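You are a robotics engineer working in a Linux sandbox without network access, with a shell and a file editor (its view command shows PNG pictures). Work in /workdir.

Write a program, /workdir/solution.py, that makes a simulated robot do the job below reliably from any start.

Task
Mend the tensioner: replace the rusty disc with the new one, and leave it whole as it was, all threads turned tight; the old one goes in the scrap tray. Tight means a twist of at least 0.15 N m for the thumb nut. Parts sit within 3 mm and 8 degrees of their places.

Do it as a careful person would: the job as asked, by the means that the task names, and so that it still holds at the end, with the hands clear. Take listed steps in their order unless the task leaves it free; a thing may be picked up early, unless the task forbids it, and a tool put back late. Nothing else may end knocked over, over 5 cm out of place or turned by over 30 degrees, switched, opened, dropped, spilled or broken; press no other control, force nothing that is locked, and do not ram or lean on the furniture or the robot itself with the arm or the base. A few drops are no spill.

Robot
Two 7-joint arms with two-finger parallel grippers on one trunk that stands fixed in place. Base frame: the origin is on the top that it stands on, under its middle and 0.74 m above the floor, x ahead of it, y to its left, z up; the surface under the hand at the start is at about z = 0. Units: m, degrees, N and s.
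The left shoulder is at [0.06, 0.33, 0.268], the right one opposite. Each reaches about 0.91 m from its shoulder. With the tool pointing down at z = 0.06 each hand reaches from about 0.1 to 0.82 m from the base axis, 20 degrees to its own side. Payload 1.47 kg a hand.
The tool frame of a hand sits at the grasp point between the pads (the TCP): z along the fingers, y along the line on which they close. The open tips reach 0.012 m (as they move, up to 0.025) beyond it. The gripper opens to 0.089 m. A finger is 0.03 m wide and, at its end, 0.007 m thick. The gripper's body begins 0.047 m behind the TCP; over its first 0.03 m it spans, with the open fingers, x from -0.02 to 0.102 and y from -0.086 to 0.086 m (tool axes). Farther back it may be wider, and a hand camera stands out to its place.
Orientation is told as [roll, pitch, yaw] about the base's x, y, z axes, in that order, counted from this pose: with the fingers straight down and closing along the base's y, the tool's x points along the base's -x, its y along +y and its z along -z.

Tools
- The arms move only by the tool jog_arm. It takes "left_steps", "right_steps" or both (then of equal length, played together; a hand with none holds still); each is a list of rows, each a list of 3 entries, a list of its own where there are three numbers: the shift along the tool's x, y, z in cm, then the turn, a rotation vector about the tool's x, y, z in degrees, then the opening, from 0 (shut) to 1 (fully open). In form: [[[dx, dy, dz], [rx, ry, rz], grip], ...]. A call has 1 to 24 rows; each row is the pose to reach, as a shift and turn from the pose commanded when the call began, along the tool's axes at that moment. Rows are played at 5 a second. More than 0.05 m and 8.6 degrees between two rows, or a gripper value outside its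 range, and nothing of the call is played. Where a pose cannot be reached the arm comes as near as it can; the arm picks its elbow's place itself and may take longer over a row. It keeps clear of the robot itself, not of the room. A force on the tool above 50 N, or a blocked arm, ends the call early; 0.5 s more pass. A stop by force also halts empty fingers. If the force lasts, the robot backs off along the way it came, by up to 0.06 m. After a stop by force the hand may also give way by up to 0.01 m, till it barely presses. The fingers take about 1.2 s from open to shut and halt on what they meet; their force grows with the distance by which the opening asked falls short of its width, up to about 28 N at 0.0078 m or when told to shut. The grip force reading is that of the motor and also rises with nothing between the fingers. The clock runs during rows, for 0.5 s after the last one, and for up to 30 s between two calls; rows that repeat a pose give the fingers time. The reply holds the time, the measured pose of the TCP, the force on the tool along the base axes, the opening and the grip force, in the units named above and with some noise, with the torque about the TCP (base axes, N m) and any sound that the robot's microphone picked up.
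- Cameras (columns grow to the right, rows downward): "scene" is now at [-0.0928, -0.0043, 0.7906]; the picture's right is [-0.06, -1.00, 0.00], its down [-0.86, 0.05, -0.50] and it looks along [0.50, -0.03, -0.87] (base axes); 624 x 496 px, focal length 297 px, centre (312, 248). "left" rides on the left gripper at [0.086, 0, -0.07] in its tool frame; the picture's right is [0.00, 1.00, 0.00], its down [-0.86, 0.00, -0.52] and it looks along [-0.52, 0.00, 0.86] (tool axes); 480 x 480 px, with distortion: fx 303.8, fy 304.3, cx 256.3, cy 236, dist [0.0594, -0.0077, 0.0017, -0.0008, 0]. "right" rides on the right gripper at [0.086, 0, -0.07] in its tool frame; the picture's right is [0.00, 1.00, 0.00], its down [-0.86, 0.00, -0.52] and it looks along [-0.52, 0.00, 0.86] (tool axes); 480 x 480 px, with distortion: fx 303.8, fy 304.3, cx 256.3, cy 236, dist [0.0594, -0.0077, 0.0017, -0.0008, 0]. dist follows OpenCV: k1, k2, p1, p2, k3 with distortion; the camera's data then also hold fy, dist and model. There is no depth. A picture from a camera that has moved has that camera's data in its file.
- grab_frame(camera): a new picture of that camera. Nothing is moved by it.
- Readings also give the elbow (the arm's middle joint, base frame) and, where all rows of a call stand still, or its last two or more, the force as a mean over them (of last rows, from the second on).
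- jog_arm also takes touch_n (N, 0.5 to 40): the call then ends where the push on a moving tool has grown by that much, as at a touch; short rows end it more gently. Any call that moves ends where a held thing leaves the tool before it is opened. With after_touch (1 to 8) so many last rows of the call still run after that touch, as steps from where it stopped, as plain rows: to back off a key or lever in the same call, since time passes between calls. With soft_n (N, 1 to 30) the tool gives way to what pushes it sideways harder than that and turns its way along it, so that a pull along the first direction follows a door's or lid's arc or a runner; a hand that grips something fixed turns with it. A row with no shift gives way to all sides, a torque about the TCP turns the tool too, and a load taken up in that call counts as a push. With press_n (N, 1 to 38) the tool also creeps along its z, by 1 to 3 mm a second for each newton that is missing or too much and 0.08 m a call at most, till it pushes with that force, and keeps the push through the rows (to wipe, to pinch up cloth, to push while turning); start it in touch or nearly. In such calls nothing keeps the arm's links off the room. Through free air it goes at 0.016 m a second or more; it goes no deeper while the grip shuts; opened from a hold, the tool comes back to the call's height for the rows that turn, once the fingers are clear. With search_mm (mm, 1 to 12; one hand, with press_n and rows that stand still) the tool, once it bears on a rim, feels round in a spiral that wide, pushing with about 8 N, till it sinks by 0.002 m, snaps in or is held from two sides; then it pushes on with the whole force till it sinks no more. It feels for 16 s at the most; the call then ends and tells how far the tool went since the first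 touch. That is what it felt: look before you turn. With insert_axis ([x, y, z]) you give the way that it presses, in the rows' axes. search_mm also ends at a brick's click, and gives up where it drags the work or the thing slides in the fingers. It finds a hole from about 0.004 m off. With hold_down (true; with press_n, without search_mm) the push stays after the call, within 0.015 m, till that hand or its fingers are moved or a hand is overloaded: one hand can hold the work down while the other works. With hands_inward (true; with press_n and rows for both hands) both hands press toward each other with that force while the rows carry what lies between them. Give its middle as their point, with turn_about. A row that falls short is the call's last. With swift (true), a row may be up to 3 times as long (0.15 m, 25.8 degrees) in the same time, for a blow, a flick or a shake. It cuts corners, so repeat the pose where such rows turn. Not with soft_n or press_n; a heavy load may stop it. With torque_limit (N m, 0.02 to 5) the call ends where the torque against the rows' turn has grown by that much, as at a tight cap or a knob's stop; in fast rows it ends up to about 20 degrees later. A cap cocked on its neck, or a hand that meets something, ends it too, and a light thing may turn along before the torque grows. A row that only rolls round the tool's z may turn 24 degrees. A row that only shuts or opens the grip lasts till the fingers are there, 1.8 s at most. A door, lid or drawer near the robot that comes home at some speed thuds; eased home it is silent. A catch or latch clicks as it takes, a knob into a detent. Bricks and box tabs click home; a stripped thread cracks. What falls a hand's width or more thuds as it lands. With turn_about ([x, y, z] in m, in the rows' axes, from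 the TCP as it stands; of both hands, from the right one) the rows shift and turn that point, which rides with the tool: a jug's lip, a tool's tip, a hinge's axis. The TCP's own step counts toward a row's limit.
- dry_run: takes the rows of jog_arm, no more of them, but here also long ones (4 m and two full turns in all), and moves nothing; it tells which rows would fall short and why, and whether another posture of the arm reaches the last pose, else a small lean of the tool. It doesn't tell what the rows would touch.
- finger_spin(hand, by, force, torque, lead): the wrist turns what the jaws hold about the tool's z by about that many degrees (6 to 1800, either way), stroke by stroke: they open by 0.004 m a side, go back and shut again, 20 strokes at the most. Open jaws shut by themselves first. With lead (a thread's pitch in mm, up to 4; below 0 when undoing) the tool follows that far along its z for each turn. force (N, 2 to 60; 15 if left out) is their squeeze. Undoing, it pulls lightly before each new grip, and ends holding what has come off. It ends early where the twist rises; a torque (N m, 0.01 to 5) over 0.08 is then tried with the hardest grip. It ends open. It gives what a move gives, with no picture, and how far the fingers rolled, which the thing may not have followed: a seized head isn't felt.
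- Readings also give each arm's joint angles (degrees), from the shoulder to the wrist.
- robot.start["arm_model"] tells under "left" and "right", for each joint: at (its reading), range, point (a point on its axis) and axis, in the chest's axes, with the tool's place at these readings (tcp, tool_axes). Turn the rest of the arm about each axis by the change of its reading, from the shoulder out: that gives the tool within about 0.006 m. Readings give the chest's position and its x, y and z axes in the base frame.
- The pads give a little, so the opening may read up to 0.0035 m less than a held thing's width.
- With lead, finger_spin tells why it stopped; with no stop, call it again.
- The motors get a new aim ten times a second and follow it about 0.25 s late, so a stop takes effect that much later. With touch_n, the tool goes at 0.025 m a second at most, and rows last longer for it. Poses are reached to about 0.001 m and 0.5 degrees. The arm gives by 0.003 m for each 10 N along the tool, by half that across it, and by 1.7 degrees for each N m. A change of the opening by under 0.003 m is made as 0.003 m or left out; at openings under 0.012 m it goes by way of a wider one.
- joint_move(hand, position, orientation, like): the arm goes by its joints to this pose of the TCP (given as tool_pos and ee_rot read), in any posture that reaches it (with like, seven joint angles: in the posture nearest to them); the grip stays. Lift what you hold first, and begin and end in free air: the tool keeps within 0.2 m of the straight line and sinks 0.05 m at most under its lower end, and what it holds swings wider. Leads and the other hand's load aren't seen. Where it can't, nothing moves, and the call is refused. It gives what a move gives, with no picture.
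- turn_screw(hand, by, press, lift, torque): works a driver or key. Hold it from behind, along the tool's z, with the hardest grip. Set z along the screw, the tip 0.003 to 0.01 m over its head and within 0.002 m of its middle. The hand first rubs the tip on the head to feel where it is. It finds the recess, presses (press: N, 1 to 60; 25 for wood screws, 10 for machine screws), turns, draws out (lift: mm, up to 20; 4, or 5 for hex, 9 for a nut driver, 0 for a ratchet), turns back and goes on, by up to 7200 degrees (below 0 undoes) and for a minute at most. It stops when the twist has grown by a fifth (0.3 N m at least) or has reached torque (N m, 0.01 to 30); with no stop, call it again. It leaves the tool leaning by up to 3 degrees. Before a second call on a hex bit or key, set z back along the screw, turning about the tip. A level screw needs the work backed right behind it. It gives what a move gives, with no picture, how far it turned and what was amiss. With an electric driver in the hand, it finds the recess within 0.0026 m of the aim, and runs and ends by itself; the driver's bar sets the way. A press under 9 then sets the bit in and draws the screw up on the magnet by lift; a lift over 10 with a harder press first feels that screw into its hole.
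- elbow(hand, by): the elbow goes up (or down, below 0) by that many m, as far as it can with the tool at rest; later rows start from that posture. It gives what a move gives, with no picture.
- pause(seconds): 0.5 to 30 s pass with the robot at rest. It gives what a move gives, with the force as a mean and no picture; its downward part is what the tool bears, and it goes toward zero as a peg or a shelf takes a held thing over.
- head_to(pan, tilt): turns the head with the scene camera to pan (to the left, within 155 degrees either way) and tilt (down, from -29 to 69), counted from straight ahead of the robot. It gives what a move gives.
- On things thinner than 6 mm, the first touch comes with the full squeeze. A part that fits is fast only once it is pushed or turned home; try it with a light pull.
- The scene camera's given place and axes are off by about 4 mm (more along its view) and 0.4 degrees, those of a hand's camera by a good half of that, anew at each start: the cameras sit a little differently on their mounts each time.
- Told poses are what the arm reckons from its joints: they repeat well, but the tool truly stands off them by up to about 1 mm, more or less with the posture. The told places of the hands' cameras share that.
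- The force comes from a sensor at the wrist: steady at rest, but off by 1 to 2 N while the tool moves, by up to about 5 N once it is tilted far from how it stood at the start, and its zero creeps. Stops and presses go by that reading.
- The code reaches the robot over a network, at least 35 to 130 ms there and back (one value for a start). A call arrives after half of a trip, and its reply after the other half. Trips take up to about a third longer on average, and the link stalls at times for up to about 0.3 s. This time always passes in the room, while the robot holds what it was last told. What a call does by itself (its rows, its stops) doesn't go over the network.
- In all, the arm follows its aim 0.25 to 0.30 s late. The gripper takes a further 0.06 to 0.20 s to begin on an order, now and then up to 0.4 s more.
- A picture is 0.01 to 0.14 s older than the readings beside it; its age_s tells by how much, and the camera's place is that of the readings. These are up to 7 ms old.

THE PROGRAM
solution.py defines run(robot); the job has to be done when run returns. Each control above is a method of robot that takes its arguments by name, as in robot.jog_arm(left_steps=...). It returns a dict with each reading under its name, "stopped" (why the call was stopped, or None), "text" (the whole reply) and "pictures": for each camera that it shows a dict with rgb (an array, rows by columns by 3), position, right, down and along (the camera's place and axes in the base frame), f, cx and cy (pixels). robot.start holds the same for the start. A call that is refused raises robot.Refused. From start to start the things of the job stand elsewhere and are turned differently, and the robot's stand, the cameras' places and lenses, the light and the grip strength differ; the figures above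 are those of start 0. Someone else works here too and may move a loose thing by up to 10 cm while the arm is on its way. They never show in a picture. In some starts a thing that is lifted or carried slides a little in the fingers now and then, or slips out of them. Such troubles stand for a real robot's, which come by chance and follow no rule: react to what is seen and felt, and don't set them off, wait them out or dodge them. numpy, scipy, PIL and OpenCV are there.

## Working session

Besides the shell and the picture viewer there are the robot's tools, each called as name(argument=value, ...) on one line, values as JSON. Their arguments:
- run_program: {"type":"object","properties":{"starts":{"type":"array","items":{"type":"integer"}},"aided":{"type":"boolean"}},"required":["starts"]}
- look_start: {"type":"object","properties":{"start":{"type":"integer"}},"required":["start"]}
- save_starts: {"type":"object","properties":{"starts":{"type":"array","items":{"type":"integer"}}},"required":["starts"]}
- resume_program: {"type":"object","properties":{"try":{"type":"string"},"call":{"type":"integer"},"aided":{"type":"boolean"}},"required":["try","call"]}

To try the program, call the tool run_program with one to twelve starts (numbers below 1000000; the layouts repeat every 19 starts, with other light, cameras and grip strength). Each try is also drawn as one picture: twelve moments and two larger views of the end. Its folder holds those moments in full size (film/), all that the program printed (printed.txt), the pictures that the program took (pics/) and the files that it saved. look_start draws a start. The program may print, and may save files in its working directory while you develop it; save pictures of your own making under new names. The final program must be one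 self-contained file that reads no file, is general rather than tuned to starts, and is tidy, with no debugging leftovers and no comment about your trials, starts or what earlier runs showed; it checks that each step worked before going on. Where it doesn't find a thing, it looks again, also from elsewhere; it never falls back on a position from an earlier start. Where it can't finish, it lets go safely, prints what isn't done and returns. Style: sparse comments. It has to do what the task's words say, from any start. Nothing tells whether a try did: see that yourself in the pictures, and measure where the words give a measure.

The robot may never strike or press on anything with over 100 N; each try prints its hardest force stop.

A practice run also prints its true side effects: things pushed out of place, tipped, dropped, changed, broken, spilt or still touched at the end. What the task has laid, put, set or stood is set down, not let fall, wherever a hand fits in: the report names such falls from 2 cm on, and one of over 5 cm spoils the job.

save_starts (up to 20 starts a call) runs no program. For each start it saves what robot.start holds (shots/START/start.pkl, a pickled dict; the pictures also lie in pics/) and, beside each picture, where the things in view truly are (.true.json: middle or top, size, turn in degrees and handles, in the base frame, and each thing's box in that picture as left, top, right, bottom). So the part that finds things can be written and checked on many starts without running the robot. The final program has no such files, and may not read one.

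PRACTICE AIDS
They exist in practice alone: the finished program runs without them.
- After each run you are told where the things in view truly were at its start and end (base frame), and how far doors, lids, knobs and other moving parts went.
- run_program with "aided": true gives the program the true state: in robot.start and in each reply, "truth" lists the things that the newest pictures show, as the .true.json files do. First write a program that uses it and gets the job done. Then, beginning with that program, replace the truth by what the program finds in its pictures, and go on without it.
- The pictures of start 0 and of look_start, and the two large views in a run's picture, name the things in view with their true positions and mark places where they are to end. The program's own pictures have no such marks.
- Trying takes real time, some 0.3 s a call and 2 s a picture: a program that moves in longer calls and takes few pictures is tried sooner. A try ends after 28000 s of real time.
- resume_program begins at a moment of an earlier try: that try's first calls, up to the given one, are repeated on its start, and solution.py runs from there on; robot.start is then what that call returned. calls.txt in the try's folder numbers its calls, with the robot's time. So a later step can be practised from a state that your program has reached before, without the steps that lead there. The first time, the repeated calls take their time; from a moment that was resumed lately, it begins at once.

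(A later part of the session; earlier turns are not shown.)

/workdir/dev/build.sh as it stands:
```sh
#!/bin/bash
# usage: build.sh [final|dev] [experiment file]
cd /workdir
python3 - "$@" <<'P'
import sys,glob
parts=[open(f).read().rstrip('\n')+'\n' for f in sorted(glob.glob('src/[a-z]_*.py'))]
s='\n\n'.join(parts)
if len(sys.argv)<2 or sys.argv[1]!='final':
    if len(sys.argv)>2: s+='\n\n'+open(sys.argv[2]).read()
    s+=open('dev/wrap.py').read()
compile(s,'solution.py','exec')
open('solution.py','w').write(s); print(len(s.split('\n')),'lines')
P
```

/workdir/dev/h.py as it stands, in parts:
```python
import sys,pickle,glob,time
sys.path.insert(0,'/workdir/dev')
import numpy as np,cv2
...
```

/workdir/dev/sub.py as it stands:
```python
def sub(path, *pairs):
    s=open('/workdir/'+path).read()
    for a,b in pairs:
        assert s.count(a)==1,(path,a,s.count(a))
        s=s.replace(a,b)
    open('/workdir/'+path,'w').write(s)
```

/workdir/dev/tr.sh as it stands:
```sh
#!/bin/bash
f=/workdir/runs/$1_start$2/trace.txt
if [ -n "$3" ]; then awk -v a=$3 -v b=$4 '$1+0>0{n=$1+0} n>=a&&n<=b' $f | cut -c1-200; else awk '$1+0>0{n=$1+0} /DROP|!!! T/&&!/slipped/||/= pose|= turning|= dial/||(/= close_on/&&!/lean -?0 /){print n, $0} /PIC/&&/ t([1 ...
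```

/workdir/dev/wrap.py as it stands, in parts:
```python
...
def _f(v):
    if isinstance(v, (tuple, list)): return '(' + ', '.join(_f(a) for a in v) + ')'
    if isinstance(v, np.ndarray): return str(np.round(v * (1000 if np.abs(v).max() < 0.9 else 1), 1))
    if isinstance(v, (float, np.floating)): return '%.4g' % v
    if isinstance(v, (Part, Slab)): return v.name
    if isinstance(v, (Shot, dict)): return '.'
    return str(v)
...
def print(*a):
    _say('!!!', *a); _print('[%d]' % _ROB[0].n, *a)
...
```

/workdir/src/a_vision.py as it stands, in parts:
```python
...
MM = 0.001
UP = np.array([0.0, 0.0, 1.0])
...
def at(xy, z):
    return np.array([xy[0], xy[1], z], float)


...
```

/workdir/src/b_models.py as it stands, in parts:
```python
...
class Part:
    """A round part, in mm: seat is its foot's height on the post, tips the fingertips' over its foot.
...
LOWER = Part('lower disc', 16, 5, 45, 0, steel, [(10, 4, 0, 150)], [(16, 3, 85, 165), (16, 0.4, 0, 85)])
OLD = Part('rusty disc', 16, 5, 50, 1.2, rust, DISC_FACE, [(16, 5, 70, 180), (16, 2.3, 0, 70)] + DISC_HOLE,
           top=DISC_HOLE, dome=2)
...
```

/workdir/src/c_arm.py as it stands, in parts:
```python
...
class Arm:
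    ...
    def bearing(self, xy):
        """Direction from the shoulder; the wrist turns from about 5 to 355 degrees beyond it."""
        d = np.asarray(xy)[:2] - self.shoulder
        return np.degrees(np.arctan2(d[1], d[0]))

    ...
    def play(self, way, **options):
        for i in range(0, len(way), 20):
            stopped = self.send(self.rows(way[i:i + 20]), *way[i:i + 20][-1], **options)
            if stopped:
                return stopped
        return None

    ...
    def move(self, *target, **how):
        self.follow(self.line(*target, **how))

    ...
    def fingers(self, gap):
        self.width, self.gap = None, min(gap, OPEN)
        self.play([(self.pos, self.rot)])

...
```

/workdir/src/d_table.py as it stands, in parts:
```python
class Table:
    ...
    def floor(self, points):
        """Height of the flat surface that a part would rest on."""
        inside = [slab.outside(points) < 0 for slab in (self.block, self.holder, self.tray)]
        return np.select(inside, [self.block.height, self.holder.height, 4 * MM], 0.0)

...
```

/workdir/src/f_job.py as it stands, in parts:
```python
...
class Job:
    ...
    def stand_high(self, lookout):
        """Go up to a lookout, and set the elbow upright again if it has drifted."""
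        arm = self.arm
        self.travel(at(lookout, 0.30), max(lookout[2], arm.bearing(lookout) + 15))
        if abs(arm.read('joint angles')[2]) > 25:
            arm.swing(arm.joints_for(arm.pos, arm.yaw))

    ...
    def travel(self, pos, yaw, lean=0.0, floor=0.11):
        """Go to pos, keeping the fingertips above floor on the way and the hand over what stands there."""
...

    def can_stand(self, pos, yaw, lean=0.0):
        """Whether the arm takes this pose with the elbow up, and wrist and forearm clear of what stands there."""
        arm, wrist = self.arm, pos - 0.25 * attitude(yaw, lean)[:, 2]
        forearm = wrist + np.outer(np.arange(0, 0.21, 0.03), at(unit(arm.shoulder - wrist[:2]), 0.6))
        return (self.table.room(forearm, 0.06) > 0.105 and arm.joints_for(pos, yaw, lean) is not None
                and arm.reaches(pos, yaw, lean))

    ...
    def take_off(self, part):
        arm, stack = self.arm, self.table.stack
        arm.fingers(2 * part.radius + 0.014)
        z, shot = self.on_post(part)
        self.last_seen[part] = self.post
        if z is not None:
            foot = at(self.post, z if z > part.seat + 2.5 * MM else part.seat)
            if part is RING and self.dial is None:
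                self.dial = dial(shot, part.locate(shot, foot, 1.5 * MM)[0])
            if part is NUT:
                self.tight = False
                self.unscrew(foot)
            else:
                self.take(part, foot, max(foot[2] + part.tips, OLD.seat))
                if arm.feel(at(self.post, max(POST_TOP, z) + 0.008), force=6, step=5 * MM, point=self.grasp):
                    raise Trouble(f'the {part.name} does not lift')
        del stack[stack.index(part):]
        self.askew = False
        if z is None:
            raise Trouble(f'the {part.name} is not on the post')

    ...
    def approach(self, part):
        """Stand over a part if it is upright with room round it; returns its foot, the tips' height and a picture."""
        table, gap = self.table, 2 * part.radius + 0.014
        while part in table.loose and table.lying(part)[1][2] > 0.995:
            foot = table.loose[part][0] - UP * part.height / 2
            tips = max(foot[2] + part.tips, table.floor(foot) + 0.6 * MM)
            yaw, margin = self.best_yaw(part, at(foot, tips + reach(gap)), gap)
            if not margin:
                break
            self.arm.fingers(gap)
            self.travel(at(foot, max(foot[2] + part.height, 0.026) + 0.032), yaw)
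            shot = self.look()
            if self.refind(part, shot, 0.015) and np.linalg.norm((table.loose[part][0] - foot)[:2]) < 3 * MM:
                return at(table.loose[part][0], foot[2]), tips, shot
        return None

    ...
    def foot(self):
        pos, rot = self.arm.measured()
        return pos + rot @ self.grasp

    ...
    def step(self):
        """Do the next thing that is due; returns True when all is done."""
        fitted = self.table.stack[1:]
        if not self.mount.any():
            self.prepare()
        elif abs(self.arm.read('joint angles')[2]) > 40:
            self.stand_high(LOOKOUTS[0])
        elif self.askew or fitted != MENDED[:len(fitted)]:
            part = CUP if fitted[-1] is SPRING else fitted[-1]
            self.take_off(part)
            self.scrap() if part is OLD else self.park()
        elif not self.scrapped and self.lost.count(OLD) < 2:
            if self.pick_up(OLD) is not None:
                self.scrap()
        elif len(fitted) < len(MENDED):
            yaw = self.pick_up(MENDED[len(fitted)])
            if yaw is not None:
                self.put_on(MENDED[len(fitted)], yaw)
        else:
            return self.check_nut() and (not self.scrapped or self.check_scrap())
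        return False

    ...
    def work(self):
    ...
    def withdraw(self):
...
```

run_program(starts=[7,12,15,16], aided=true)

```text
start 7: the program ran to its end; ended at 432 s after 252 calls; force stops 0; side effects: none; picture: runs/030_start7/film.png
truly, at the start (base frame, m): tensioner block middle [0.313, 0.128, 0.048], turned -56.0 degrees; new disc middle [0.387, -0.003, 0.019], turned -112.0 degrees; spring cup middle [0.313, 0.128, 0.059], turned -56.0 degrees; number ring middle [0.313, 0.128, 0.082], turned -56.0 degrees; thumb nut middle [0.313, 0.128, 0.093], turned -56.0 degrees; rusty disc middle [0.313, 0.128, 0.053], turned -56.0 degrees; scrap tray top [0.248, -0.033, 0.004], turned -90.0 degrees; short frame clamp middle [0.388, 0.412, 0.007], turned -102.0 degrees; tensioner leaflet middle [0.569, 0.118, 0.133], turned -90.0 degrees; parts board middle [0.308, 0.257, 0.013], turned 0.0 degrees; spare disc holder middle [0.387, -0.003, 0.013], turned -112.0 degrees; long frame clamp middle [0.248, 0.412, 0.007], turned -2.0 degrees; patchwork strip middle [0.403, 0.587, 0.027], turned -90.0 degrees; scrap tray middle [0.248, -0.033, 0.009], turned -90.0 degrees; border frame middle [0.263, 0.587, 0.018], turned -90.0 degrees
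truly, at the end (base frame, m): tensioner block middle [0.31, 0.126, 0.048], turned -57.0 degrees; new disc middle [0.311, 0.126, 0.052], turned -113.0 degrees; spring cup middle [0.311, 0.126, 0.059], turned -56.0 degrees; tension spring middle [0.311, 0.126, 0.068], turned -56.0 degrees; number ring middle [0.311, 0.127, 0.082], turned -56.0 degrees; thumb nut middle [0.31, 0.126, 0.093], turned -163.0 degrees; rusty disc middle [0.248, -0.034, 0.007], turned -66.0 degrees; scrap tray top [0.248, -0.033, 0.004], turned -90.0 degrees; spare disc holder middle [0.387, -0.003, 0.013], turned -112.0 degrees; scrap tray middle [0.248, -0.033, 0.009], turned -90.0 degrees; tensioner leaflet middle [0.569, 0.118, 0.133], turned -90.0 degrees; parts board middle [0.308, 0.257, 0.013], turned 0.0 degrees
[0] MODE near
END 432.1 True tight True scrapped True

start 12: the program ran to its end; ended at 523 s after 291 calls; force stops 0; side effects: none; picture: runs/030_start12/film.png
truly, at the start (base frame, m): tensioner block middle [0.302, 0.101, 0.048], turned -95.0 degrees; new disc middle [0.303, -0.096, 0.019], turned -115.0 degrees; spring cup middle [0.302, 0.101, 0.059], turned -95.0 degrees; number ring middle [0.302, 0.101, 0.082], turned -95.0 degrees; thumb nut middle [0.302, 0.101, 0.093], turned -95.0 degrees; rusty disc middle [0.302, 0.101, 0.053], turned -95.0 degrees; scrap tray top [0.198, -0.033, 0.004], turned -90.0 degrees; short frame clamp middle [0.338, 0.412, 0.007], turned -102.0 degrees; tensioner leaflet middle [0.493, 0.022, 0.133], turned -89.0 degrees; parts board middle [0.258, 0.257, 0.013], turned 0.0 degrees; long frame clamp middle [0.198, 0.412, 0.007], turned -2.0 degrees; patchwork strip middle [0.353, 0.587, 0.027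], turned -90.0 degrees; spare disc holder middle [0.303, -0.096, 0.013], turned -115.0 degrees; scrap tray middle [0.198, -0.033, 0.009], turned -90.0 degrees; border frame middle [0.213, 0.587, 0.018], turned -90.0 degrees
truly, at the end (base frame, m): tensioner block middle [0.302, 0.101, 0.048], turned -95.0 degrees; number ring middle [0.301, 0.101, 0.082], turned -95.0 degrees; thumb nut middle [0.302, 0.101, 0.093], turned 163.0 degrees; rusty disc middle [0.198, -0.032, 0.007], turned -104.0 degrees; scrap tray top [0.198, -0.033, 0.004], turned -90.0 degrees; tensioner leaflet middle [0.493, 0.022, 0.133], turned -89.0 degrees; spare disc holder middle [0.303, -0.096, 0.013], turned -115.0 degrees; scrap tray middle [0.198, -0.033, 0.009], turned -90.0 degrees; parts board middle [0.258, 0.257, 0.013], turned 0.0 degrees
[0] MODE holder
END 522.9 True tight True scrapped True

start 15: the program ran to its end; ended at 471 s after 292 calls; force stops 1, the hardest at 50 N; side effects: tn worn was dropped, not set down; picture: runs/030_start15/film.png
truly, at the start (base frame, m): tensioner block middle [0.313, 0.125, 0.048], turned -112.0 degrees; new disc middle [0.415, -0.009, 0.019], turned -61.0 degrees; spring cup middle [0.313, 0.125, 0.059], turned -112.0 degrees; number ring middle [0.313, 0.125, 0.082], turned -112.0 degrees; thumb nut middle [0.313, 0.125, 0.093], turned -112.0 degrees; rusty disc middle [0.313, 0.125, 0.053], turned -112.0 degrees; scrap tray top [0.298, -0.033, 0.004], turned -90.0 degrees; short frame clamp middle [0.438, 0.412, 0.007], turned -102.0 degrees; patchwork strip middle [0.453, 0.587, 0.027], turned -90.0 degrees; long frame clamp middle [0.298, 0.412, 0.007], turned -2.0 degrees; spare disc holder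 middle [0.415, -0.009, 0.013], turned -61.0 degrees; border frame middle [0.313, 0.587, 0.018], turned -90.0 degrees; scrap tray middle [0.298, -0.033, 0.009], turned -90.0 degrees; parts board middle [0.358, 0.257, 0.013], turned 0.0 degrees; tensioner leaflet middle [0.599, 0.143, 0.133], turned -88.0 degrees
truly, at the end (base frame, m): 
[0] MODE tray
[124] T: Trouble the part slipped from the fingers
[176] T: Trouble the fingers did not close on the part
[186] T: Trouble the fingers did not close on the part
[196] T: Trouble the fingers did not close on the part
[206] T: Trouble the fingers did not close on the part
[216] T: Trouble the fingers did not close on the part
[226] T: Trouble the fingers did not close on the part
[236] T: Trouble the fingers did not close on the part
[250] T: Trouble the fingers did not close on the part
[260] T: Trouble the fingers did not close on the part
[270] T: Trouble the fingers did not close on the part
[280] T: Trouble the fingers did not close on the part
[290] T: Trouble the fingers did not close on the part
[292] Not done: the rusty disc is not in the scrap tray; the new disc is not fitted; the spring cup is not fitted; the spring is not fitted; the number ring is not fitted; the thumb nut is not fitted; the thumb nut has not been tightened. Last trouble: the fingers did not close on the part.
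END 471.4 False tight False scrapped False

start 16: the program ran to its end; ended at 486 s after 275 calls; force stops 0; side effects: none; picture: runs/030_start16/film.png
truly, at the start (base frame, m): tensioner block middle [0.352, 0.051, 0.048], turned -64.0 degrees; new disc middle [0.373, -0.117, 0.019], turned -90.0 degrees; spring cup middle [0.352, 0.051, 0.059], turned -64.0 degrees; number ring middle [0.352, 0.051, 0.082], turned -64.0 degrees; thumb nut middle [0.352, 0.051, 0.093], turned -64.0 degrees; rusty disc middle [0.352, 0.051, 0.053], turned -64.0 degrees; scrap tray top [0.248, -0.083, 0.004], turned -90.0 degrees; tensioner leaflet middle [0.545, 0.106, 0.133], turned -93.0 degrees; spare disc holder middle [0.373, -0.117, 0.013], turned -90.0 degrees; parts board middle [0.308, 0.207, 0.013], turned 0.0 degrees; scrap tray middle [0.248, -0.083, 0.009], turned -90.0 degrees; short frame clamp middle [0.388, 0.362, 0.007], turned -102.0 degrees; long frame clamp middle [0.248, 0.362, 0.007], turned -2.0 degrees
truly, at the end (base frame, m): tensioner block middle [0.352, 0.051, 0.048], turned -64.0 degrees; number ring middle [0.352, 0.051, 0.082], turned -64.0 degrees; thumb nut middle [0.352, 0.051, 0.093], turned -165.0 degrees; rusty disc middle [0.248, -0.082, 0.007], turned -73.0 degrees; scrap tray top [0.248, -0.083, 0.004], turned -90.0 degrees; tensioner leaflet middle [0.545, 0.106, 0.133], turned -93.0 degrees; scrap tray middle [0.248, -0.083, 0.009], turned -90.0 degrees; spare disc holder middle [0.373, -0.117, 0.013], turned -90.0 degrees; parts board middle [0.308, 0.207, 0.013], turned 0.0 degrees
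[0] MODE block
END 485.9 True tight True scrapped True
```

```bash
cd /workdir && bash dev/tr.sh 030 15 110 128 | cut -c1-230; echo ...; bash dev/tr.sh 030 15 | head -20; echo ...; bash dev/tr.sh 030 15 166 188 | grep -v " dry " | cut -c1-230; grep -n "limit at" runs/030_start15/trace.txt | cut -c1-260
```

```text
110 195.5 fingers<take_off<experiment [431.7 160.2  60. ] [0.0, -0.1, 19.9] F [-0.6, -0.2, -0.1] T -0.01 g 0.0465 q3 3 q7 -134  e[-0.3  0.2  0. ]
111 197.9 travel<over_post<on_post [314.4 126.  135. ] [0.0, -0.1, 19.9] F [-0.4, 0.0, 0.0] T 0.0 g 0.0465 q3 11 q7 -125  e[0.2 0.4 0. ]
112 PIC over_post<on_post 
      = find_post () ([314.3 125.7], 0.9539)
      = on_post (rusty disc) (0.0488, .)
      = close_on rusty disc [314.2 125.7  75.7] yaw 20 lean 0 w 32
113 201.7 feel<close_on<take [314.  125.2  78.3] [0.0, -0.1, 19.8] F [-0.6, -0.1, 0.1] T 0.0 g 0.0465 q3 12 q7 -124  e[-0.2 -0.5  0.2]
114 202.9 feel<close_on<take [313.9 125.7  75.3] [0.1, -0.1, 19.9] F [-0.5, -0.1, 0.1] T 0.0 g 0.0465 q3 12 q7 -124  e[-0.3  0.  -0.4]
115 204.3 fingers<grip<close_on [314.  125.6  75.4] [0.0, -0.1, 19.9] F [-0.6, -0.4, 0.2] T 0.01 g 0.0312 q3 12 q7 -124  e[-0.2 -0.1 -0.3]
116 207.2 feel<take_off<experiment [313.6 125.6 129.4] [0.1, -0.1, 19.9] F [-0.5, -0.3, -0.3] T -0.01 g 0.0312 q3 11 q7 -125  e[-0.4  0.  -0. ]
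117 211.4 travel<find_tray<scrap [327.8 -91.6 134.5] [0.1, -0.1, 19.9] F [-0.4, 0.0, -0.3] T -0.01 g 0.0312 q3 22 q7 -97  e[-0.2  0.4 -0.5]
118 PIC find_tray<scrap rusty disc [327 -92 112] y-112 t0
119 216.4 travel<stand_high<look_from [338.6  11.3 274.3] [0.0, 0.0, 1.3] F [-0.6, -0.1, -0.3] T 0.0 g 0.0312 q3 18 q7 -132  e[-0.4  0.3  0.2]
120 217.8 travel<stand_high<look_from [339.7  19.8 300.4] [0.0, -0.1, -0.1] F [-0.4, -0.3, -0.1] T 0.0 g 0.0312 q3 17 q7 -135  e[-0.3 -0.2  0.4]
121 PIC look_from<survey rusty disc [339  19 277] y-132 t0
122 220.8 travel<stand_high<look_from [229.8  50.  299.7] [0.0, -0.1, -0.1] F [-0.7, -0.2, 0.0] T 0.0 g 0.0312 q3 19 q7 -131  e[-0.2  0.  -0.3]
123 PIC look_from<survey rusty disc [229  50 277] y-132 t0
124 222.8 travel<stand_high<look_from [256.1 -20.8 300.2] [0.2, 0.1, 0.0] F [-0.5, -0.1, 0.0] T 0.0 g 0.0173 q3 24 q7 -125 heard: thud | stopped in row 7: the held thing left the tool; =meas
!!! T: Trouble the part slipped from the fingers
125 224.1 fingers<regroup<experiment [256.2 -20.9 300.1] [0.2, 0.1, 0.1] F [-0.7, -0.1, 0.1] T 0.0 g 0.0445 q3 24 q7 -125  e[ 0.1 -0.1 -0.1]
126 225.1 regroup<experiment [255.9 -20.9 320.2] [0.2, 0.1, 0.1] F [-0.7, -0.5, -0.2] T -0.01 g 0.0445 q3 23 q7 -125  e[-0.2 -0.1 -0. ]
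127 226.7 fingers<seek<regroup [255.9 -21.  320.1] [0.2, 0.1, 0.1] F [-0.6, -0.2, 0.0] T -0.01 g 0.0885 q3 24 q7 -125  e[-0.2 -0.2 -0.1]
128 dry ok every row is in reach
...
130 number ring [223 59 5] y-114 t0; rusty disc [234 26 3] y-4 t180; scrap tray [301 -33 9] y-92 t0
139 pose (rusty disc) (-0.197, [265.1 0.4 26.6], [-0.9 0. 0.4])
167 pose (rusty disc) (0.8783, [235. 26.2 2.7], [ 0. -0. 1.])
176 T: Trouble the fingers did not close on the part
186 T: Trouble the fingers did not close on the part
196 T: Trouble the fingers did not close on the part
206 T: Trouble the fingers did not close on the part
216 T: Trouble the fingers did not close on the part
222 rusty disc [238 26 3] y-5 t180
226 T: Trouble the fingers did not close on the part
236 T: Trouble the fingers did not close on the part
242 rusty disc [240 27 3] y-8 t180
250 T: Trouble the fingers did not close on the part
256 rusty disc [240 25 3] y-5 t180
260 T: Trouble the fingers did not close on the part
270 T: Trouble the fingers did not close on the part
280 T: Trouble the fingers did not close on the part
290 T: Trouble the fingers did not close on the part
...
166 305.7 travel<examine<<genexpr> [246.3  40.1  60. ] [0.2, -0.1, -115.0] F [-0.6, -0.6, -0.1] T 0.0 g 0.0885 q3 23 q7 119  e[-0.1 -0.   0. ]
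167 PIC examine<<genexpr> 
      = pose (rusty disc) (0.8783, [235.   26.2   2.7], [ 0. -0.  1.])
169 316.2 fingers<approach<pick_up [246.4  40.   60. ] [0.2, -0.1, -115.1] F [-0.7, -0.5, 0.0] T 0.0 g 0.046 q3 23 q7 119  e[-0.  -0.1  0. ]
170 320.8 travel<approach<pick_up [235.9  27.2 134.7] [0.0, 0.0, 123.6] F [-0.5, -0.4, -0.3] T 0.0 g 0.046 q3 8 q7 1  e[-0.3 -0.4 -0.3]
171 322.5 travel<approach<pick_up [234.9  26.   58.1] [0.0, 0.0, 110.2] F [-0.7, -0.4, -0.2] T 0.0 g 0.046 q3 7 q7 -10  e[-0.1 -0.2  0.1]
172 PIC approach<pick_up 
      = locate (rusty disc) ([2.353e+02 2.520e+01 2.000e-01], 0.8178)
173 323.6 pick_up<npick<experiment [235.1  25.3  57.7] [0.0, 0.1, 110.2] F [-0.7, -0.4, -0.2] T 0.0 g 0.046 q3 7 q7 -10  e[-0.2  0.1 -0.3]
      = close_on rusty disc [235.3  25.2  26. ] yaw 109 lean 0 w 32
174 325.9 feel<close_on<take [235.4  25.   28.7] [0.0, 0.1, 110.2] F [-0.7, -0.5, -0.4] T 0.01 g 0.046 q3 7 q7 -8  e[ 0.1 -0.2  0.3]
175 327.1 feel<close_on<take [235.   25.2  26.4] [0.0, 0.0, 110.2] F [-0.7, -0.6, -0.2] T 0.01 g 0.046 q3 7 q7 -8  e[-0.3  0.   0.4]
176 328.3 fingers<grip<close_on [235.7  24.6  29.2] [-0.1, 0.2, 110.2] F [-0.9, 0.5, 5.5] T 0.0 g 0.0213 q3 7 q7 -8  e[ 0.4 -0.6  3.2]
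!!! T: Trouble the fingers did not close on the part
177 330.0 fingers<regroup<experiment [235.6  24.9  29.3] [-0.1, 0.0, 110.2] F [-0.7, -0.4, -0.4] T 0.0 g 0.0328 q3 7 q7 -8  e[ 0.3 -0.3  3.3]
178 331.6 regroup<experiment [235.3  25.4 135. ] [-0.1, 0.0, 110.2] F [-0.7, -0.6, -0.2] T -0.01 g 0.0333 q3 8 q7 -11  e[0.  0.2 0. ]
180 333.0 fingers<approach<pick_up [235.6  25.5 134.8] [0.0, 0.0, 110.2] F [-0.7, -0.3, -0.3] T 0.0 g 0.046 q3 8 q7 -11  e[ 0.3  0.3 -0.2]
181 335.0 travel<approach<pick_up [234.7  25.6  57.9] [0.0, -0.1, 119.8] F [-0.7, -0.3, -0.4] T 0.0 g 0.046 q3 10 q7 0  e[-0.6  0.4 -0.1]
182 PIC approach<pick_up 
      = locate (rusty disc) ([2.357e+02 2.530e+01 2.000e-01], 0.8305)
183 336.2 pick_up<npick<experiment [235.9  25.7  58.1] [0.0, 0.0, 119.8] F [-0.8, -0.3, -0.3] T 0.01 g 0.046 q3 10 q7 -1  e[0.2 0.4 0.1]
      = close_on rusty disc [235.7  25.3  26. ] yaw 119 lean 0 w 32
184 338.4 feel<close_on<take [235.9  25.1  28.5] [-0.1, 0.0, 119.7] F [-0.5, -0.2, -0.4] T 0.0 g 0.046 q3 10 q7 0  e[ 0.2 -0.2  0.1]
185 339.6 feel<close_on<take [235.7  25.3  26. ] [0.0, 0.0, 119.7] F [-0.5, -0.1, -0.2] T 0.0 g 0.046 q3 10 q7 1  e[-0.  0.  0.]
186 341.1 fingers<grip<close_on [236.2  24.3  28.9] [-0.1, 0.1, 120.0] F [-1.5, 0.6, 6.1] T 0.0 g 0.0215 q3 10 q7 1  e[ 0.5 -1.   2.9]
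!!! T: Trouble the fingers did not close on the part
187 342.7 fingers<regroup<experiment [236.2  24.4  29.1] [-0.1, -0.1, 120.0] F [-0.7, -0.3, -0.5] T 0.0 g 0.0333 q3 10 q7 1  e[ 0.5 -0.9  3.1]
188 344.3 regroup<experiment [235.5  25.5 134.6] [-0.1, 0.0, 120.0] F [-0.6, -0.3, -0.4] T 0.0 g 0.0333 q3 10 q7 -2  e[-0.2  0.2 -0.4]
362:270 441.3 fingers<grip<close_on [241.9  23.   28.9] [0.0, 0.2, 130.0] F [-0.5, 0.4, 5.6] T 0.0 g 0.0213 q3 22 q7 12 stopped in row 1: the force on the tool passed its limit at 50 N (the readings are from after the stop); =meas
```

```bash
cd /workdir && cat > /tmp/ed.py <<'E'
import sys; sys.path.insert(0,'/workdir/dev')
from sub import sub
sub('src/b_models.py',("Part('rusty disc', 16, 5, 50, 1.2, rust","Part('rusty disc', 16, 5, 50, -4, rust"))
sub('src/f_job.py',
 ("max(foot[2] + part.tips, OLD.seat))","max(foot[2] + part.tips, OLD.seat + MM))"),
 ("table.floor(foot) + 0.6 * MM)","table.floor(foot) + 0.3 * MM)"),
 ("""        arm = self.arm
        self.failed.append((part, arm.yaw, arm.lean))
""","""        arm, target = self.arm, target - UP * 0.5 * MM * min(self.misses(part), 2)
        self.failed.append((part, arm.yaw, arm.lean))
"""),
 ("""    def can_stand(self""","""    def misses(self, part):
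        return sum(p is part for p, _, _ in self.failed)

    def can_stand(self"""),
 ("elif not self.scrapped and self.lost.count(OLD) < 2:","elif not self.scrapped and self.lost.count(OLD) < 2 and self.misses(OLD) < 6:"))
E
python3 /tmp/ed.py
cat > dev/x_old.py <<'E'
def experiment(robot):
    rng = np.random.default_rng(int(abs(robot.start['left_tool_pos'][0]) * 1e4))
    find, done = Job.find_tray, []
    def nfind(job):
        arm = job.arm
        if job.held is OLD and not done:
            done.append(1)
            off = rng.uniform(-0.035, 0.035, 2)
            yaw = arm.bearing(job.table.tray.xy) + 90
            job.travel(at(job.table.tray.xy + off, 0.135), yaw)
            lean = rng.choice([0, 45, 60]); arm.move(arm.pos, yaw, lean)
            print('DROP', _f(off), lean)
            w, g = arm.width, arm.gap
            arm.fingers(w + 0.006); arm.fingers(g); arm.width = w
            arm.play([(arm.pos, arm.rot)])
        return find(job)
    Job.find_tray = nfind
    job = Job(robot)
    step = job.step
    job.step = lambda: job.scrapped or step()
    job.work(); job.withdraw()
E
bash dev/build.sh dev dev/x_old.py
```

```text
1580 lines
```

run_program(starts=[15,17,18,0,3,9], aided=true)

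```text
start 15: the program ran to its end; ended at 919 s after 468 calls; force stops 0; side effects: tn worn was dropped, not set down; picture: runs/031_start15/film.png
truly, at the start (base frame, m): tensioner block middle [0.313, 0.125, 0.048], turned -112.0 degrees; new disc middle [0.415, -0.009, 0.019], turned -61.0 degrees; spring cup middle [0.313, 0.125, 0.059], turned -112.0 degrees; number ring middle [0.313, 0.125, 0.082], turned -112.0 degrees; thumb nut middle [0.313, 0.125, 0.093], turned -112.0 degrees; rusty disc middle [0.313, 0.125, 0.053], turned -112.0 degrees; scrap tray top [0.298, -0.033, 0.004], turned -90.0 degrees; short frame clamp middle [0.438, 0.412, 0.007], turned -102.0 degrees; patchwork strip middle [0.453, 0.587, 0.027], turned -90.0 degrees; long frame clamp middle [0.298, 0.412, 0.007], turned -2.0 degrees; spare disc holder middle [0.415, -0.009, 0.013], turned -61.0 degrees; border frame middle [0.313, 0.587, 0.018], turned -90.0 degrees; scrap tray middle [0.298, -0.033, 0.009], turned -90.0 degrees; parts board middle [0.358, 0.257, 0.013], turned 0.0 degrees; tensioner leaflet middle [0.599, 0.143, 0.133], turned -88.0 degrees
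truly, at the end (base frame, m): tensioner block middle [0.313, 0.125, 0.048], turned -112.0 degrees; new disc middle [0.314, 0.125, 0.052], turned -59.0 degrees; spring cup middle [0.314, 0.125, 0.059], turned -113.0 degrees; number ring middle [0.313, 0.125, 0.082], turned -112.0 degrees; thumb nut middle [0.313, 0.125, 0.093], turned 155.0 degrees; rusty disc middle [0.167, -0.158, 0.003], turned 110.0 degrees; scrap tray top [0.298, -0.033, 0.004], turned -90.0 degrees; scrap tray middle [0.298, -0.033, 0.009], turned -90.0 degrees; spare disc holder middle [0.415, -0.009, 0.013], turned -61.0 degrees; tensioner leaflet middle [0.599, 0.143, 0.133], turned -88.0 degrees; parts board middle [0.358, 0.257, 0.013], turned 0.0 degrees
[118] DROP [-26.4 -32.5] 45
[121] T: Trouble the part slipped from the fingers
[232] T: Trouble the rusty disc is not to be found
[345] T: Trouble the rusty disc is not to be found
END 918.5 True tight True scrapped False

start 17: the program ran to its end; ended at 869 s after 479 calls; force stops 0; side effects: tn worn was dropped, not set down; picture: runs/031_start17/film.png
truly, at the start (base frame, m): tensioner block middle [0.352, 0.06, 0.048], turned -47.0 degrees; new disc middle [0.382, -0.112, 0.019], turned -65.0 degrees; spring cup middle [0.352, 0.06, 0.059], turned -47.0 degrees; tension spring middle [0.352, 0.06, 0.068], turned -47.0 degrees; number ring middle [0.352, 0.06, 0.082], turned -47.0 degrees; thumb nut middle [0.352, 0.06, 0.093], turned -47.0 degrees; rusty disc middle [0.352, 0.06, 0.053], turned -47.0 degrees; scrap tray top [0.248, -0.083, 0.004], turned -90.0 degrees; tensioner leaflet middle [0.555, 0.16, 0.133], turned -91.0 degrees; short frame clamp middle [0.388, 0.362, 0.007], turned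 -102.0 degrees; parts board middle [0.308, 0.207, 0.013], turned 0.0 degrees; spare disc holder middle [0.382, -0.112, 0.013], turned -65.0 degrees; long frame clamp middle [0.248, 0.362, 0.007], turned -2.0 degrees; scrap tray middle [0.248, -0.083, 0.009], turned -90.0 degrees; patchwork strip middle [0.403, 0.537, 0.027], turned -90.0 degrees; border frame middle [0.263, 0.537, 0.018], turned -90.0 degrees
truly, at the end (base frame, m): 
[118] DROP [-11.2 -16. ] 45
[121] T: Trouble the part slipped from the fingers
[234] T: Trouble the rusty disc is not to be found
[348] T: Trouble the rusty disc is not to be found
END 869.4 True tight True scrapped False

start 18: the program ran to its end; ended at 584 s after 281 calls; force stops 0; side effects: tn worn was dropped, not set down; picture: runs/031_start18/film.png
truly, at the start (base frame, m): tensioner block middle [0.215, 0.118, 0.048], turned -68.0 degrees; new disc middle [0.429, -0.053, 0.019], turned -92.0 degrees; number ring middle [0.215, 0.118, 0.082], turned -67.0 degrees; thumb nut middle [0.215, 0.118, 0.093], turned -68.0 degrees; scrap tray top [0.298, -0.033, 0.004], turned -90.0 degrees; short frame clamp middle [0.438, 0.412, 0.007], turned -102.0 degrees; spare disc holder middle [0.429, -0.053, 0.013], turned -92.0 degrees; patchwork strip middle [0.453, 0.587, 0.027], turned -90.0 degrees; tensioner leaflet middle [0.626, 0.128, 0.133], turned -88.0 degrees; long frame clamp middle [0.298, 0.412, 0.007], turned -2.0 degrees; scrap tray middle [0.298, -0.033, 0.009], turned -90.0 degrees; border frame middle [0.313, 0.587, 0.018], turned -90.0 degrees; parts board middle [0.358, 0.257, 0.013], turned 0.0 degrees; long frame clamp middle [0.428, 0.762, 0.007], turned 4.0 degrees
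truly, at the end (base frame, m): tensioner block middle [0.216, 0.118, 0.048], turned -67.0 degrees; new disc middle [0.429, -0.053, 0.019], turned -92.0 degrees; spring cup middle [0.327, 0.088, 0.005], turned -57.0 degrees; tension spring middle [0.327, 0.088, 0.013], turned -64.0 degrees; number ring middle [0.21, 0.002, 0.005], turned -62.0 degrees; thumb nut middle [0.318, 0.164, 0.006], turned -48.0 degrees; rusty disc middle [0.302, -0.034, 0.007], turned -71.0 degrees; scrap tray top [0.301, -0.035, 0.004], turned -90.0 degrees; scrap tray middle [0.301, -0.035, 0.009], turned -90.0 degrees; spare disc holder middle [0.429, -0.053, 0.013], turned -92.0 degrees; tensioner leaflet middle [0.626, 0.128, 0.133], turned -88.0 degrees; parts board middle [0.358, 0.257, 0.013], turned 0.0 degrees
[120] DROP [-16.5  -5.9] 60
[123] T: Trouble the part slipped from the fingers
[188] T: Trouble the fingers met something beside the rusty disc
[208] T: Trouble the fingers met something beside the rusty disc
END 583.6 False tight False scrapped True

start 0: the program ran to its end; ended at 806 s after 418 calls; force stops 0; side effects: tn worn was dropped, not set down; picture: runs/031_start0/film.png
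truly, at the start (base frame, m): tensioner block middle [0.32, 0.036, 0.048], turned -100.0 degrees; new disc middle [0.422, -0.098, 0.019], turned -79.0 degrees; spring cup middle [0.32, 0.036, 0.059], turned -100.0 degrees; tension spring middle [0.32, 0.036, 0.068], turned -100.0 degrees; number ring middle [0.32, 0.036, 0.082], turned -100.0 degrees; thumb nut middle [0.32, 0.036, 0.093], turned -100.0 degrees; rusty disc middle [0.32, 0.036, 0.053], turned -100.0 degrees; scrap tray top [0.298, -0.133, 0.004], turned -90.0 degrees; parts board middle [0.358, 0.157, 0.013], turned 0.0 degrees; short frame clamp middle [0.438, 0.312, 0.007], turned -102.0 degrees; long frame clamp middle [0.298, 0.312, 0.007], turned -2.0 degrees; tensioner leaflet middle [0.586, -0.079, 0.133], turned -90.0 degrees; spare disc holder middle [0.422, -0.098, 0.013], turned -79.0 degrees; scrap tray middle [0.298, -0.133, 0.009], turned -90.0 degrees; patchwork strip middle [0.453, 0.487, 0.027], turned -90.0 degrees; border frame middle [0.313, 0.487, 0.018], turned -90.0 degrees
truly, at the end (base frame, m): tensioner block middle [0.32, 0.036, 0.048], turned -100.0 degrees; new disc middle [0.32, 0.036, 0.052], turned -80.0 degrees; spring cup middle [0.32, 0.036, 0.059], turned -100.0 degrees; tension spring middle [0.319, 0.036, 0.068], turned -100.0 degrees; number ring middle [0.321, 0.037, 0.082], turned -100.0 degrees; thumb nut middle [0.32, 0.036, 0.093], turned 145.0 degrees; rusty disc middle [0.29, -0.162, 0.007], turned -105.0 degrees; scrap tray top [0.299, -0.13, 0.004], turned -90.0 degrees; parts board middle [0.358, 0.157, 0.013], turned 0.0 degrees; spare disc holder middle [0.422, -0.098, 0.013], turned -79.0 degrees; scrap tray middle [0.299, -0.13, 0.009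], turned -90.0 degrees; tensioner leaflet middle [0.586, -0.079, 0.133], turned -90.0 degrees; long frame clamp middle [0.298, 0.312, 0.007], turned -2.0 degrees; short frame clamp middle [0.438, 0.312, 0.007], turned -102.0 degrees
[118] DROP [ 25.6 -28.2] 0
[121] T: Trouble the part slipped from the fingers
[186] T: Trouble the fingers did not close on the part
[206] T: Trouble the fingers met something beside the rusty disc
[226] T: Trouble the fingers met something beside the rusty disc
[246] T: Trouble the fingers met something beside the rusty disc
[266] T: Trouble the fingers met something beside the rusty disc
[286] T: Trouble the fingers met something beside the rusty disc
END 805.6 True tight True scrapped False

start 3: the program ran to its end; ended at 982 s after 522 calls; force stops 0; side effects: tn worn was dropped, not set down; picture: runs/031_start3/film.png
truly, at the start (base frame, m): tensioner block middle [0.328, 0.053, 0.048], turned -122.0 degrees; new disc middle [0.368, -0.12, 0.019], turned -80.0 degrees; spring cup middle [0.328, 0.053, 0.059], turned -122.0 degrees; number ring middle [0.328, 0.053, 0.082], turned -122.0 degrees; thumb nut middle [0.328, 0.053, 0.093], turned -122.0 degrees; rusty disc middle [0.328, 0.053, 0.053], turned -122.0 degrees; scrap tray top [0.248, -0.083, 0.004], turned -90.0 degrees; parts board middle [0.308, 0.207, 0.013], turned 0.0 degrees; tensioner leaflet middle [0.566, -0.018, 0.133], turned -87.0 degrees; spare disc holder middle [0.368, -0.12, 0.013], turned -80.0 degrees; short frame clamp middle [0.388, 0.362, 0.007], turned -102.0 degrees; scrap tray middle [0.248, -0.083, 0.009], turned -90.0 degrees; long frame clamp middle [0.248, 0.362, 0.007], turned -2.0 degrees; patchwork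 strip middle [0.403, 0.537, 0.027], turned -90.0 degrees
truly, at the end (base frame, m): 
[118] DROP [-15.3   1.2] 60
[121] T: Trouble the part slipped from the fingers
[231] T: Trouble the rusty disc is not to be found
[345] T: Trouble the rusty disc is not to be found
END 982.1 True tight True scrapped False

start 9: the program ran to its end; ended at 664 s after 324 calls; force stops 0; side effects: none; picture: runs/031_start9/film.png
truly, at the start (base frame, m): tensioner block middle [0.335, 0.034, 0.048], turned -127.0 degrees; new disc middle [0.419, -0.115, 0.019], turned -113.0 degrees; spring cup middle [0.335, 0.034, 0.059], turned -127.0 degrees; number ring middle [0.335, 0.034, 0.082], turned -127.0 degrees; thumb nut middle [0.335, 0.034, 0.093], turned -127.0 degrees; rusty disc middle [0.335, 0.034, 0.053], turned -127.0 degrees; scrap tray top [0.298, -0.133, 0.004], turned -90.0 degrees; parts board middle [0.358, 0.157, 0.013], turned 0.0 degrees; short frame clamp middle [0.438, 0.312, 0.007], turned -102.0 degrees; scrap tray middle [0.298, -0.133, 0.009], turned -90.0 degrees; tensioner leaflet middle [0.592, 0.0, 0.133], turned -91.0 degrees; spare disc holder middle [0.419, -0.115, 0.013], turned -113.0 degrees; long frame clamp middle [0.298, 0.312, 0.007], turned -2.0 degrees; patchwork strip middle [0.453, 0.487, 0.027], turned -90.0 degrees; border frame middle [0.313, 0.487, 0.018], turned -90.0 degrees
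truly, at the end (base frame, m): 
[112] DROP [32.3 16.4] 60
[115] T: Trouble the part slipped from the fingers
[171] T: Trouble the part slipped from the fingers
[209] T: Trouble the fingers did not close on the part
[232] T: Trouble the fingers did not close on the part
END 664.5 False tight False scrapped True
```

```bash
cd /workdir && for s in 15 17 3; do echo == $s; grep -h "rusty disc \[\|= suspects\|= pose" runs/031_start$s/trace.txt | sed 's/PIC [a-z_<]* //; s/  */ /g' | cut -c1-170 | sed -n '2,14p'; done; for s in 18 0 9; do echo == $s; bash dev/tr.sh 031 $s | head -24; done
```

```text
== 15
128 rusty disc [ 167 -158 3] y110 t180
 = pose (rusty disc) (-0.3349, [252.2 -55.7 21.9], [-0.9 -0. -0.4])
 = suspects (rusty disc) ([ 172. -156.], [338. 102.], [360. 62.], [214. 36.], [346. 126.], [326. 80.])
 = pose (rusty disc) (-0.3262, [358.2 122.6 27.4], [ 1. -0.2 0. ])
 = pose (rusty disc) (-0.316, [339.3 79.9 14.9], [ 0.9 -0.4 0. ])
 = pose (rusty disc) (0.2364, [207.3 57.7 3.6], [0. 0. 1.])
 = pose (rusty disc) (-0.2487, [366.8 141. 16.3], [ 1. -0.2 0. ])
 = pose (rusty disc) (-0.2967, [319.1 69.3 14.6], [0.2 1. 0. ])
 = pose (rusty disc) (-0.3381, [251.9 -55.9 22.8], [-0.9 -0. -0.4])
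 = suspects (rusty disc) ([ 170. -156.], [338. 102.], [216. 36.], [360. 62.], [342. -14.], [264. -54.])
 = pose (rusty disc) (-0.3306, [355. 107.5 17.7], [ 0.9 -0.3 0. ])
 = pose (rusty disc) (0.2105, [206.8 57.8 3.5], [0. 0. 1.])
 = pose (rusty disc) (-0.3319, [339.3 79.7 15.9], [ 0.9 -0.4 0. ])
== 17
 = pose (rusty disc) (-0.3046, [221.5 -94. 28.6], [-735.1 3.8 677.9])
 = suspects (rusty disc) ([ 82. -250.], [268. -4.], [382. 36.], [344. -68.], [290. -92.], [ 212. -122.])
 = pose (rusty disc) (-0.1571, [266.1 16.7 7.3], [ 0.2 -0.3 0.9])
 = pose (rusty disc) (-0.3323, [372.9 47.8 38.4], [0. 0. 1.])
 = pose (rusty disc) (0.2084, [337.3 -46.2 2.7], [0. 0. 1.])
 = pose (rusty disc) (-0.2937, [301. -70.3 21.3], [-1. -0. 0.3])
 = pose (rusty disc) (-0.3408, [ 207.9 -107. 14.7], [-0.9 -0. -0.3])
 = pose (rusty disc) (-0.3043, [ 219.3 -107.9 23. ], [-677.2 5.1 735.8])
 = suspects (rusty disc) ([ 80. -250.], [268. -4.], [382. 36.], [344. -68.], [ 24. -40.], [320. -60.])
 = pose (rusty disc) (-0.1693, [266.1 17.1 5.9], [ 0.2 -0.3 0.9])
 = pose (rusty disc) (-0.3353, [372.9 47.6 38.3], [0. 0. 1.])
 = pose (rusty disc) (0.1956, [338.4 -46.3 2.8], [0. 0. 1.])
 = pose (rusty disc) (0.2677, [339.3 -43.7 8.4], [-0.4 -0. 0.9])
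== 3
 = pose (rusty disc) (-0.2434, [221.1 -90.1 29.3], [ 734.1 16.5 -678.8])
 = suspects (rusty disc) ([ 118. -128.], [226. 18.], [352. 30.], [210. -82.], [234. 72.], [378. 28.])
 = pose (rusty disc) (0.2434, [216.4 38.7 2.7], [0. 0. 1.])
 = pose (rusty disc) (-0.3313, [353.9 16.5 15.1], [ 892.6 -450.8 0. ])
 = pose (rusty disc) (-0.3014, [222.6 -83.5 29. ], [-761.2 -16.1 648.4])
 = pose (rusty disc) (0.02182, [248. 93.5 9.4], [0. 0. 1.])
 = pose (rusty disc) (-0.3286, [375.9 48.2 14.4], [-0.9 0.4 0. ])
 = pose (rusty disc) (-0.3039, [222.1 -92.8 28.9], [-716.6 -42.7 696.2])
 = suspects (rusty disc) ([ 118. -128.], [376. -50.], [388. -72.], [224. 16.], [402. -50.], [352. 32.])
 = pose (rusty disc) (-0.06076, [385.7 -50.7 6.6], [0. 0. 1.])
 = pose (rusty disc) (-0.04391, [385.5 -50.7 6.7], [0. 0. 1.])
 = pose (rusty disc) (0.0897, [217.7 37.3 8.2], [0. 0. 1.])
 = pose (rusty disc) (-0.04853, [385.4 -50.8 6.4], [0. 0. 1.])
== 18
120 DROP [-16.5 -5.9] 60
139 pose (rusty disc) (0.06082, [284.6 -49.4 17.9], [0. 0. 1.])
168 pose (rusty disc) (0.8296, [297.3 -54.9 6.4], [0. 0. 1.])
183 pose (rusty disc) (0.8341, [297.3 -54.8 6.6], [0. 0. 1.])
188 T: Trouble the fingers met something beside the rusty disc
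203 pose (rusty disc) (0.8221, [297.7 -55.3 6.5], [0. 0. 1.])
208 T: Trouble the fingers met something beside the rusty disc
223 pose (rusty disc) (0.8281, [297.7 -55.3 6.5], [0. 0. 1.])
233 turning_place (rusty disc) ([402. 136. 0.], [402. 136. 25.5], 240.4)
256 pose (rusty disc) (0.9178, [401.8 136.6 2.6], [0. 0. 1.])
== 0
118 DROP [ 25.6 -28.2] 0
136 pose (rusty disc) (0.11, [ 299.5 -162.2 18.1], [-1. 0. 0.])
164 pose (rusty disc) (0.8109, [ 288.5 -161.9 6.8], [0. 0. 1.])
179 pose (rusty disc) (0.814, [ 288.6 -161.9 6.7], [0. 0. 1.])
186 T: Trouble the fingers did not close on the part
201 pose (rusty disc) (0.7946, [ 289. -160.3 6.5], [0. 0. 1.])
206 T: Trouble the fingers met something beside the rusty disc
221 pose (rusty disc) (0.7762, [ 289. -160.5 6.4], [0. 0. 1.])
226 T: Trouble the fingers met something beside the rusty disc
241 pose (rusty disc) (0.7751, [ 289.2 -161.2 6.6], [0. 0. 1.])
246 T: Trouble the fingers met something beside the rusty disc
262 pose (rusty disc) (0.7704, [ 289.4 -161.7 6.5], [0. 0. 1.])
266 T: Trouble the fingers met something beside the rusty disc
282 pose (rusty disc) (0.7711, [ 289.4 -161.8 6.6], [0. 0. 1.])
286 T: Trouble the fingers met something beside the rusty disc
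335 dial_turn () 0
== 9
112 DROP [32.3 16.4] 60
122 rusty disc [ 278 -142 7] y-76 t180
131 pose (rusty disc) (0.04428, [ 292.1 -143.3 19.1], [-0. -0. 1.])
159 pose (rusty disc) (0.8208, [ 277.8 -141.3 6.8], [ 0. -0. 1.])
169 PIC pick_up<<lambda> rusty disc [ 280 -142 7] y-75 t180; scrap tray [ 301 -133 9] y-90 t0
186 pose (rusty disc) (0.8204, [ 301.5 -138.4 6.7], [ 0. -0. 1.])
202 pose (rusty disc) (0.8294, [ 301.6 -138.6 6.8], [-0. -0. 1.])
209 T: Trouble the fingers did not close on the part
215 rusty disc [ 302 -141 7] y24 t180; scrap tray [ 304 -133 9] y-92 t0
224 pose (rusty disc) (0.8243, [ 302.1 -139.7 6.7], [ 0. -0. 1.])
229 close_on rusty disc [ 304.2 -139. 33.9] yaw 20 lean 33 w 32
232 T: Trouble the fingers did not close on the part
248 pose (rusty disc) (0.8113, [ 300.2 -141.9 6.8], [ 0. -0. 1.])
253 close_on rusty disc [ 305.3 -137.7 32.4] yaw 39 lean 43 w 32
259 turning_place (rusty disc) ([ 418. -246. 0.], [ 412.3 -249.5 28.1], 211.9)
272 rusty disc [ 419 -246 3] y-167 t180; scrap tray [ 307 -139 9] y-92 t0
281 pose (rusty disc) (0.9281, [ 419.7 -245.4 2.9], [-0. -0. 1.])
294 rusty disc [ 301 -132 112] y173 t180
297 rusty disc [340 20 278] y153 t180
299 rusty disc [231 50 278] y153 t180
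301 rusty disc [ 301 -141 277] y153 t180
304 rusty disc [ 259 -120 278] y-37 t180
307 rusty disc [259 140 278] y-27 t180
311 rusty disc [301 200 278] y153 t180
```

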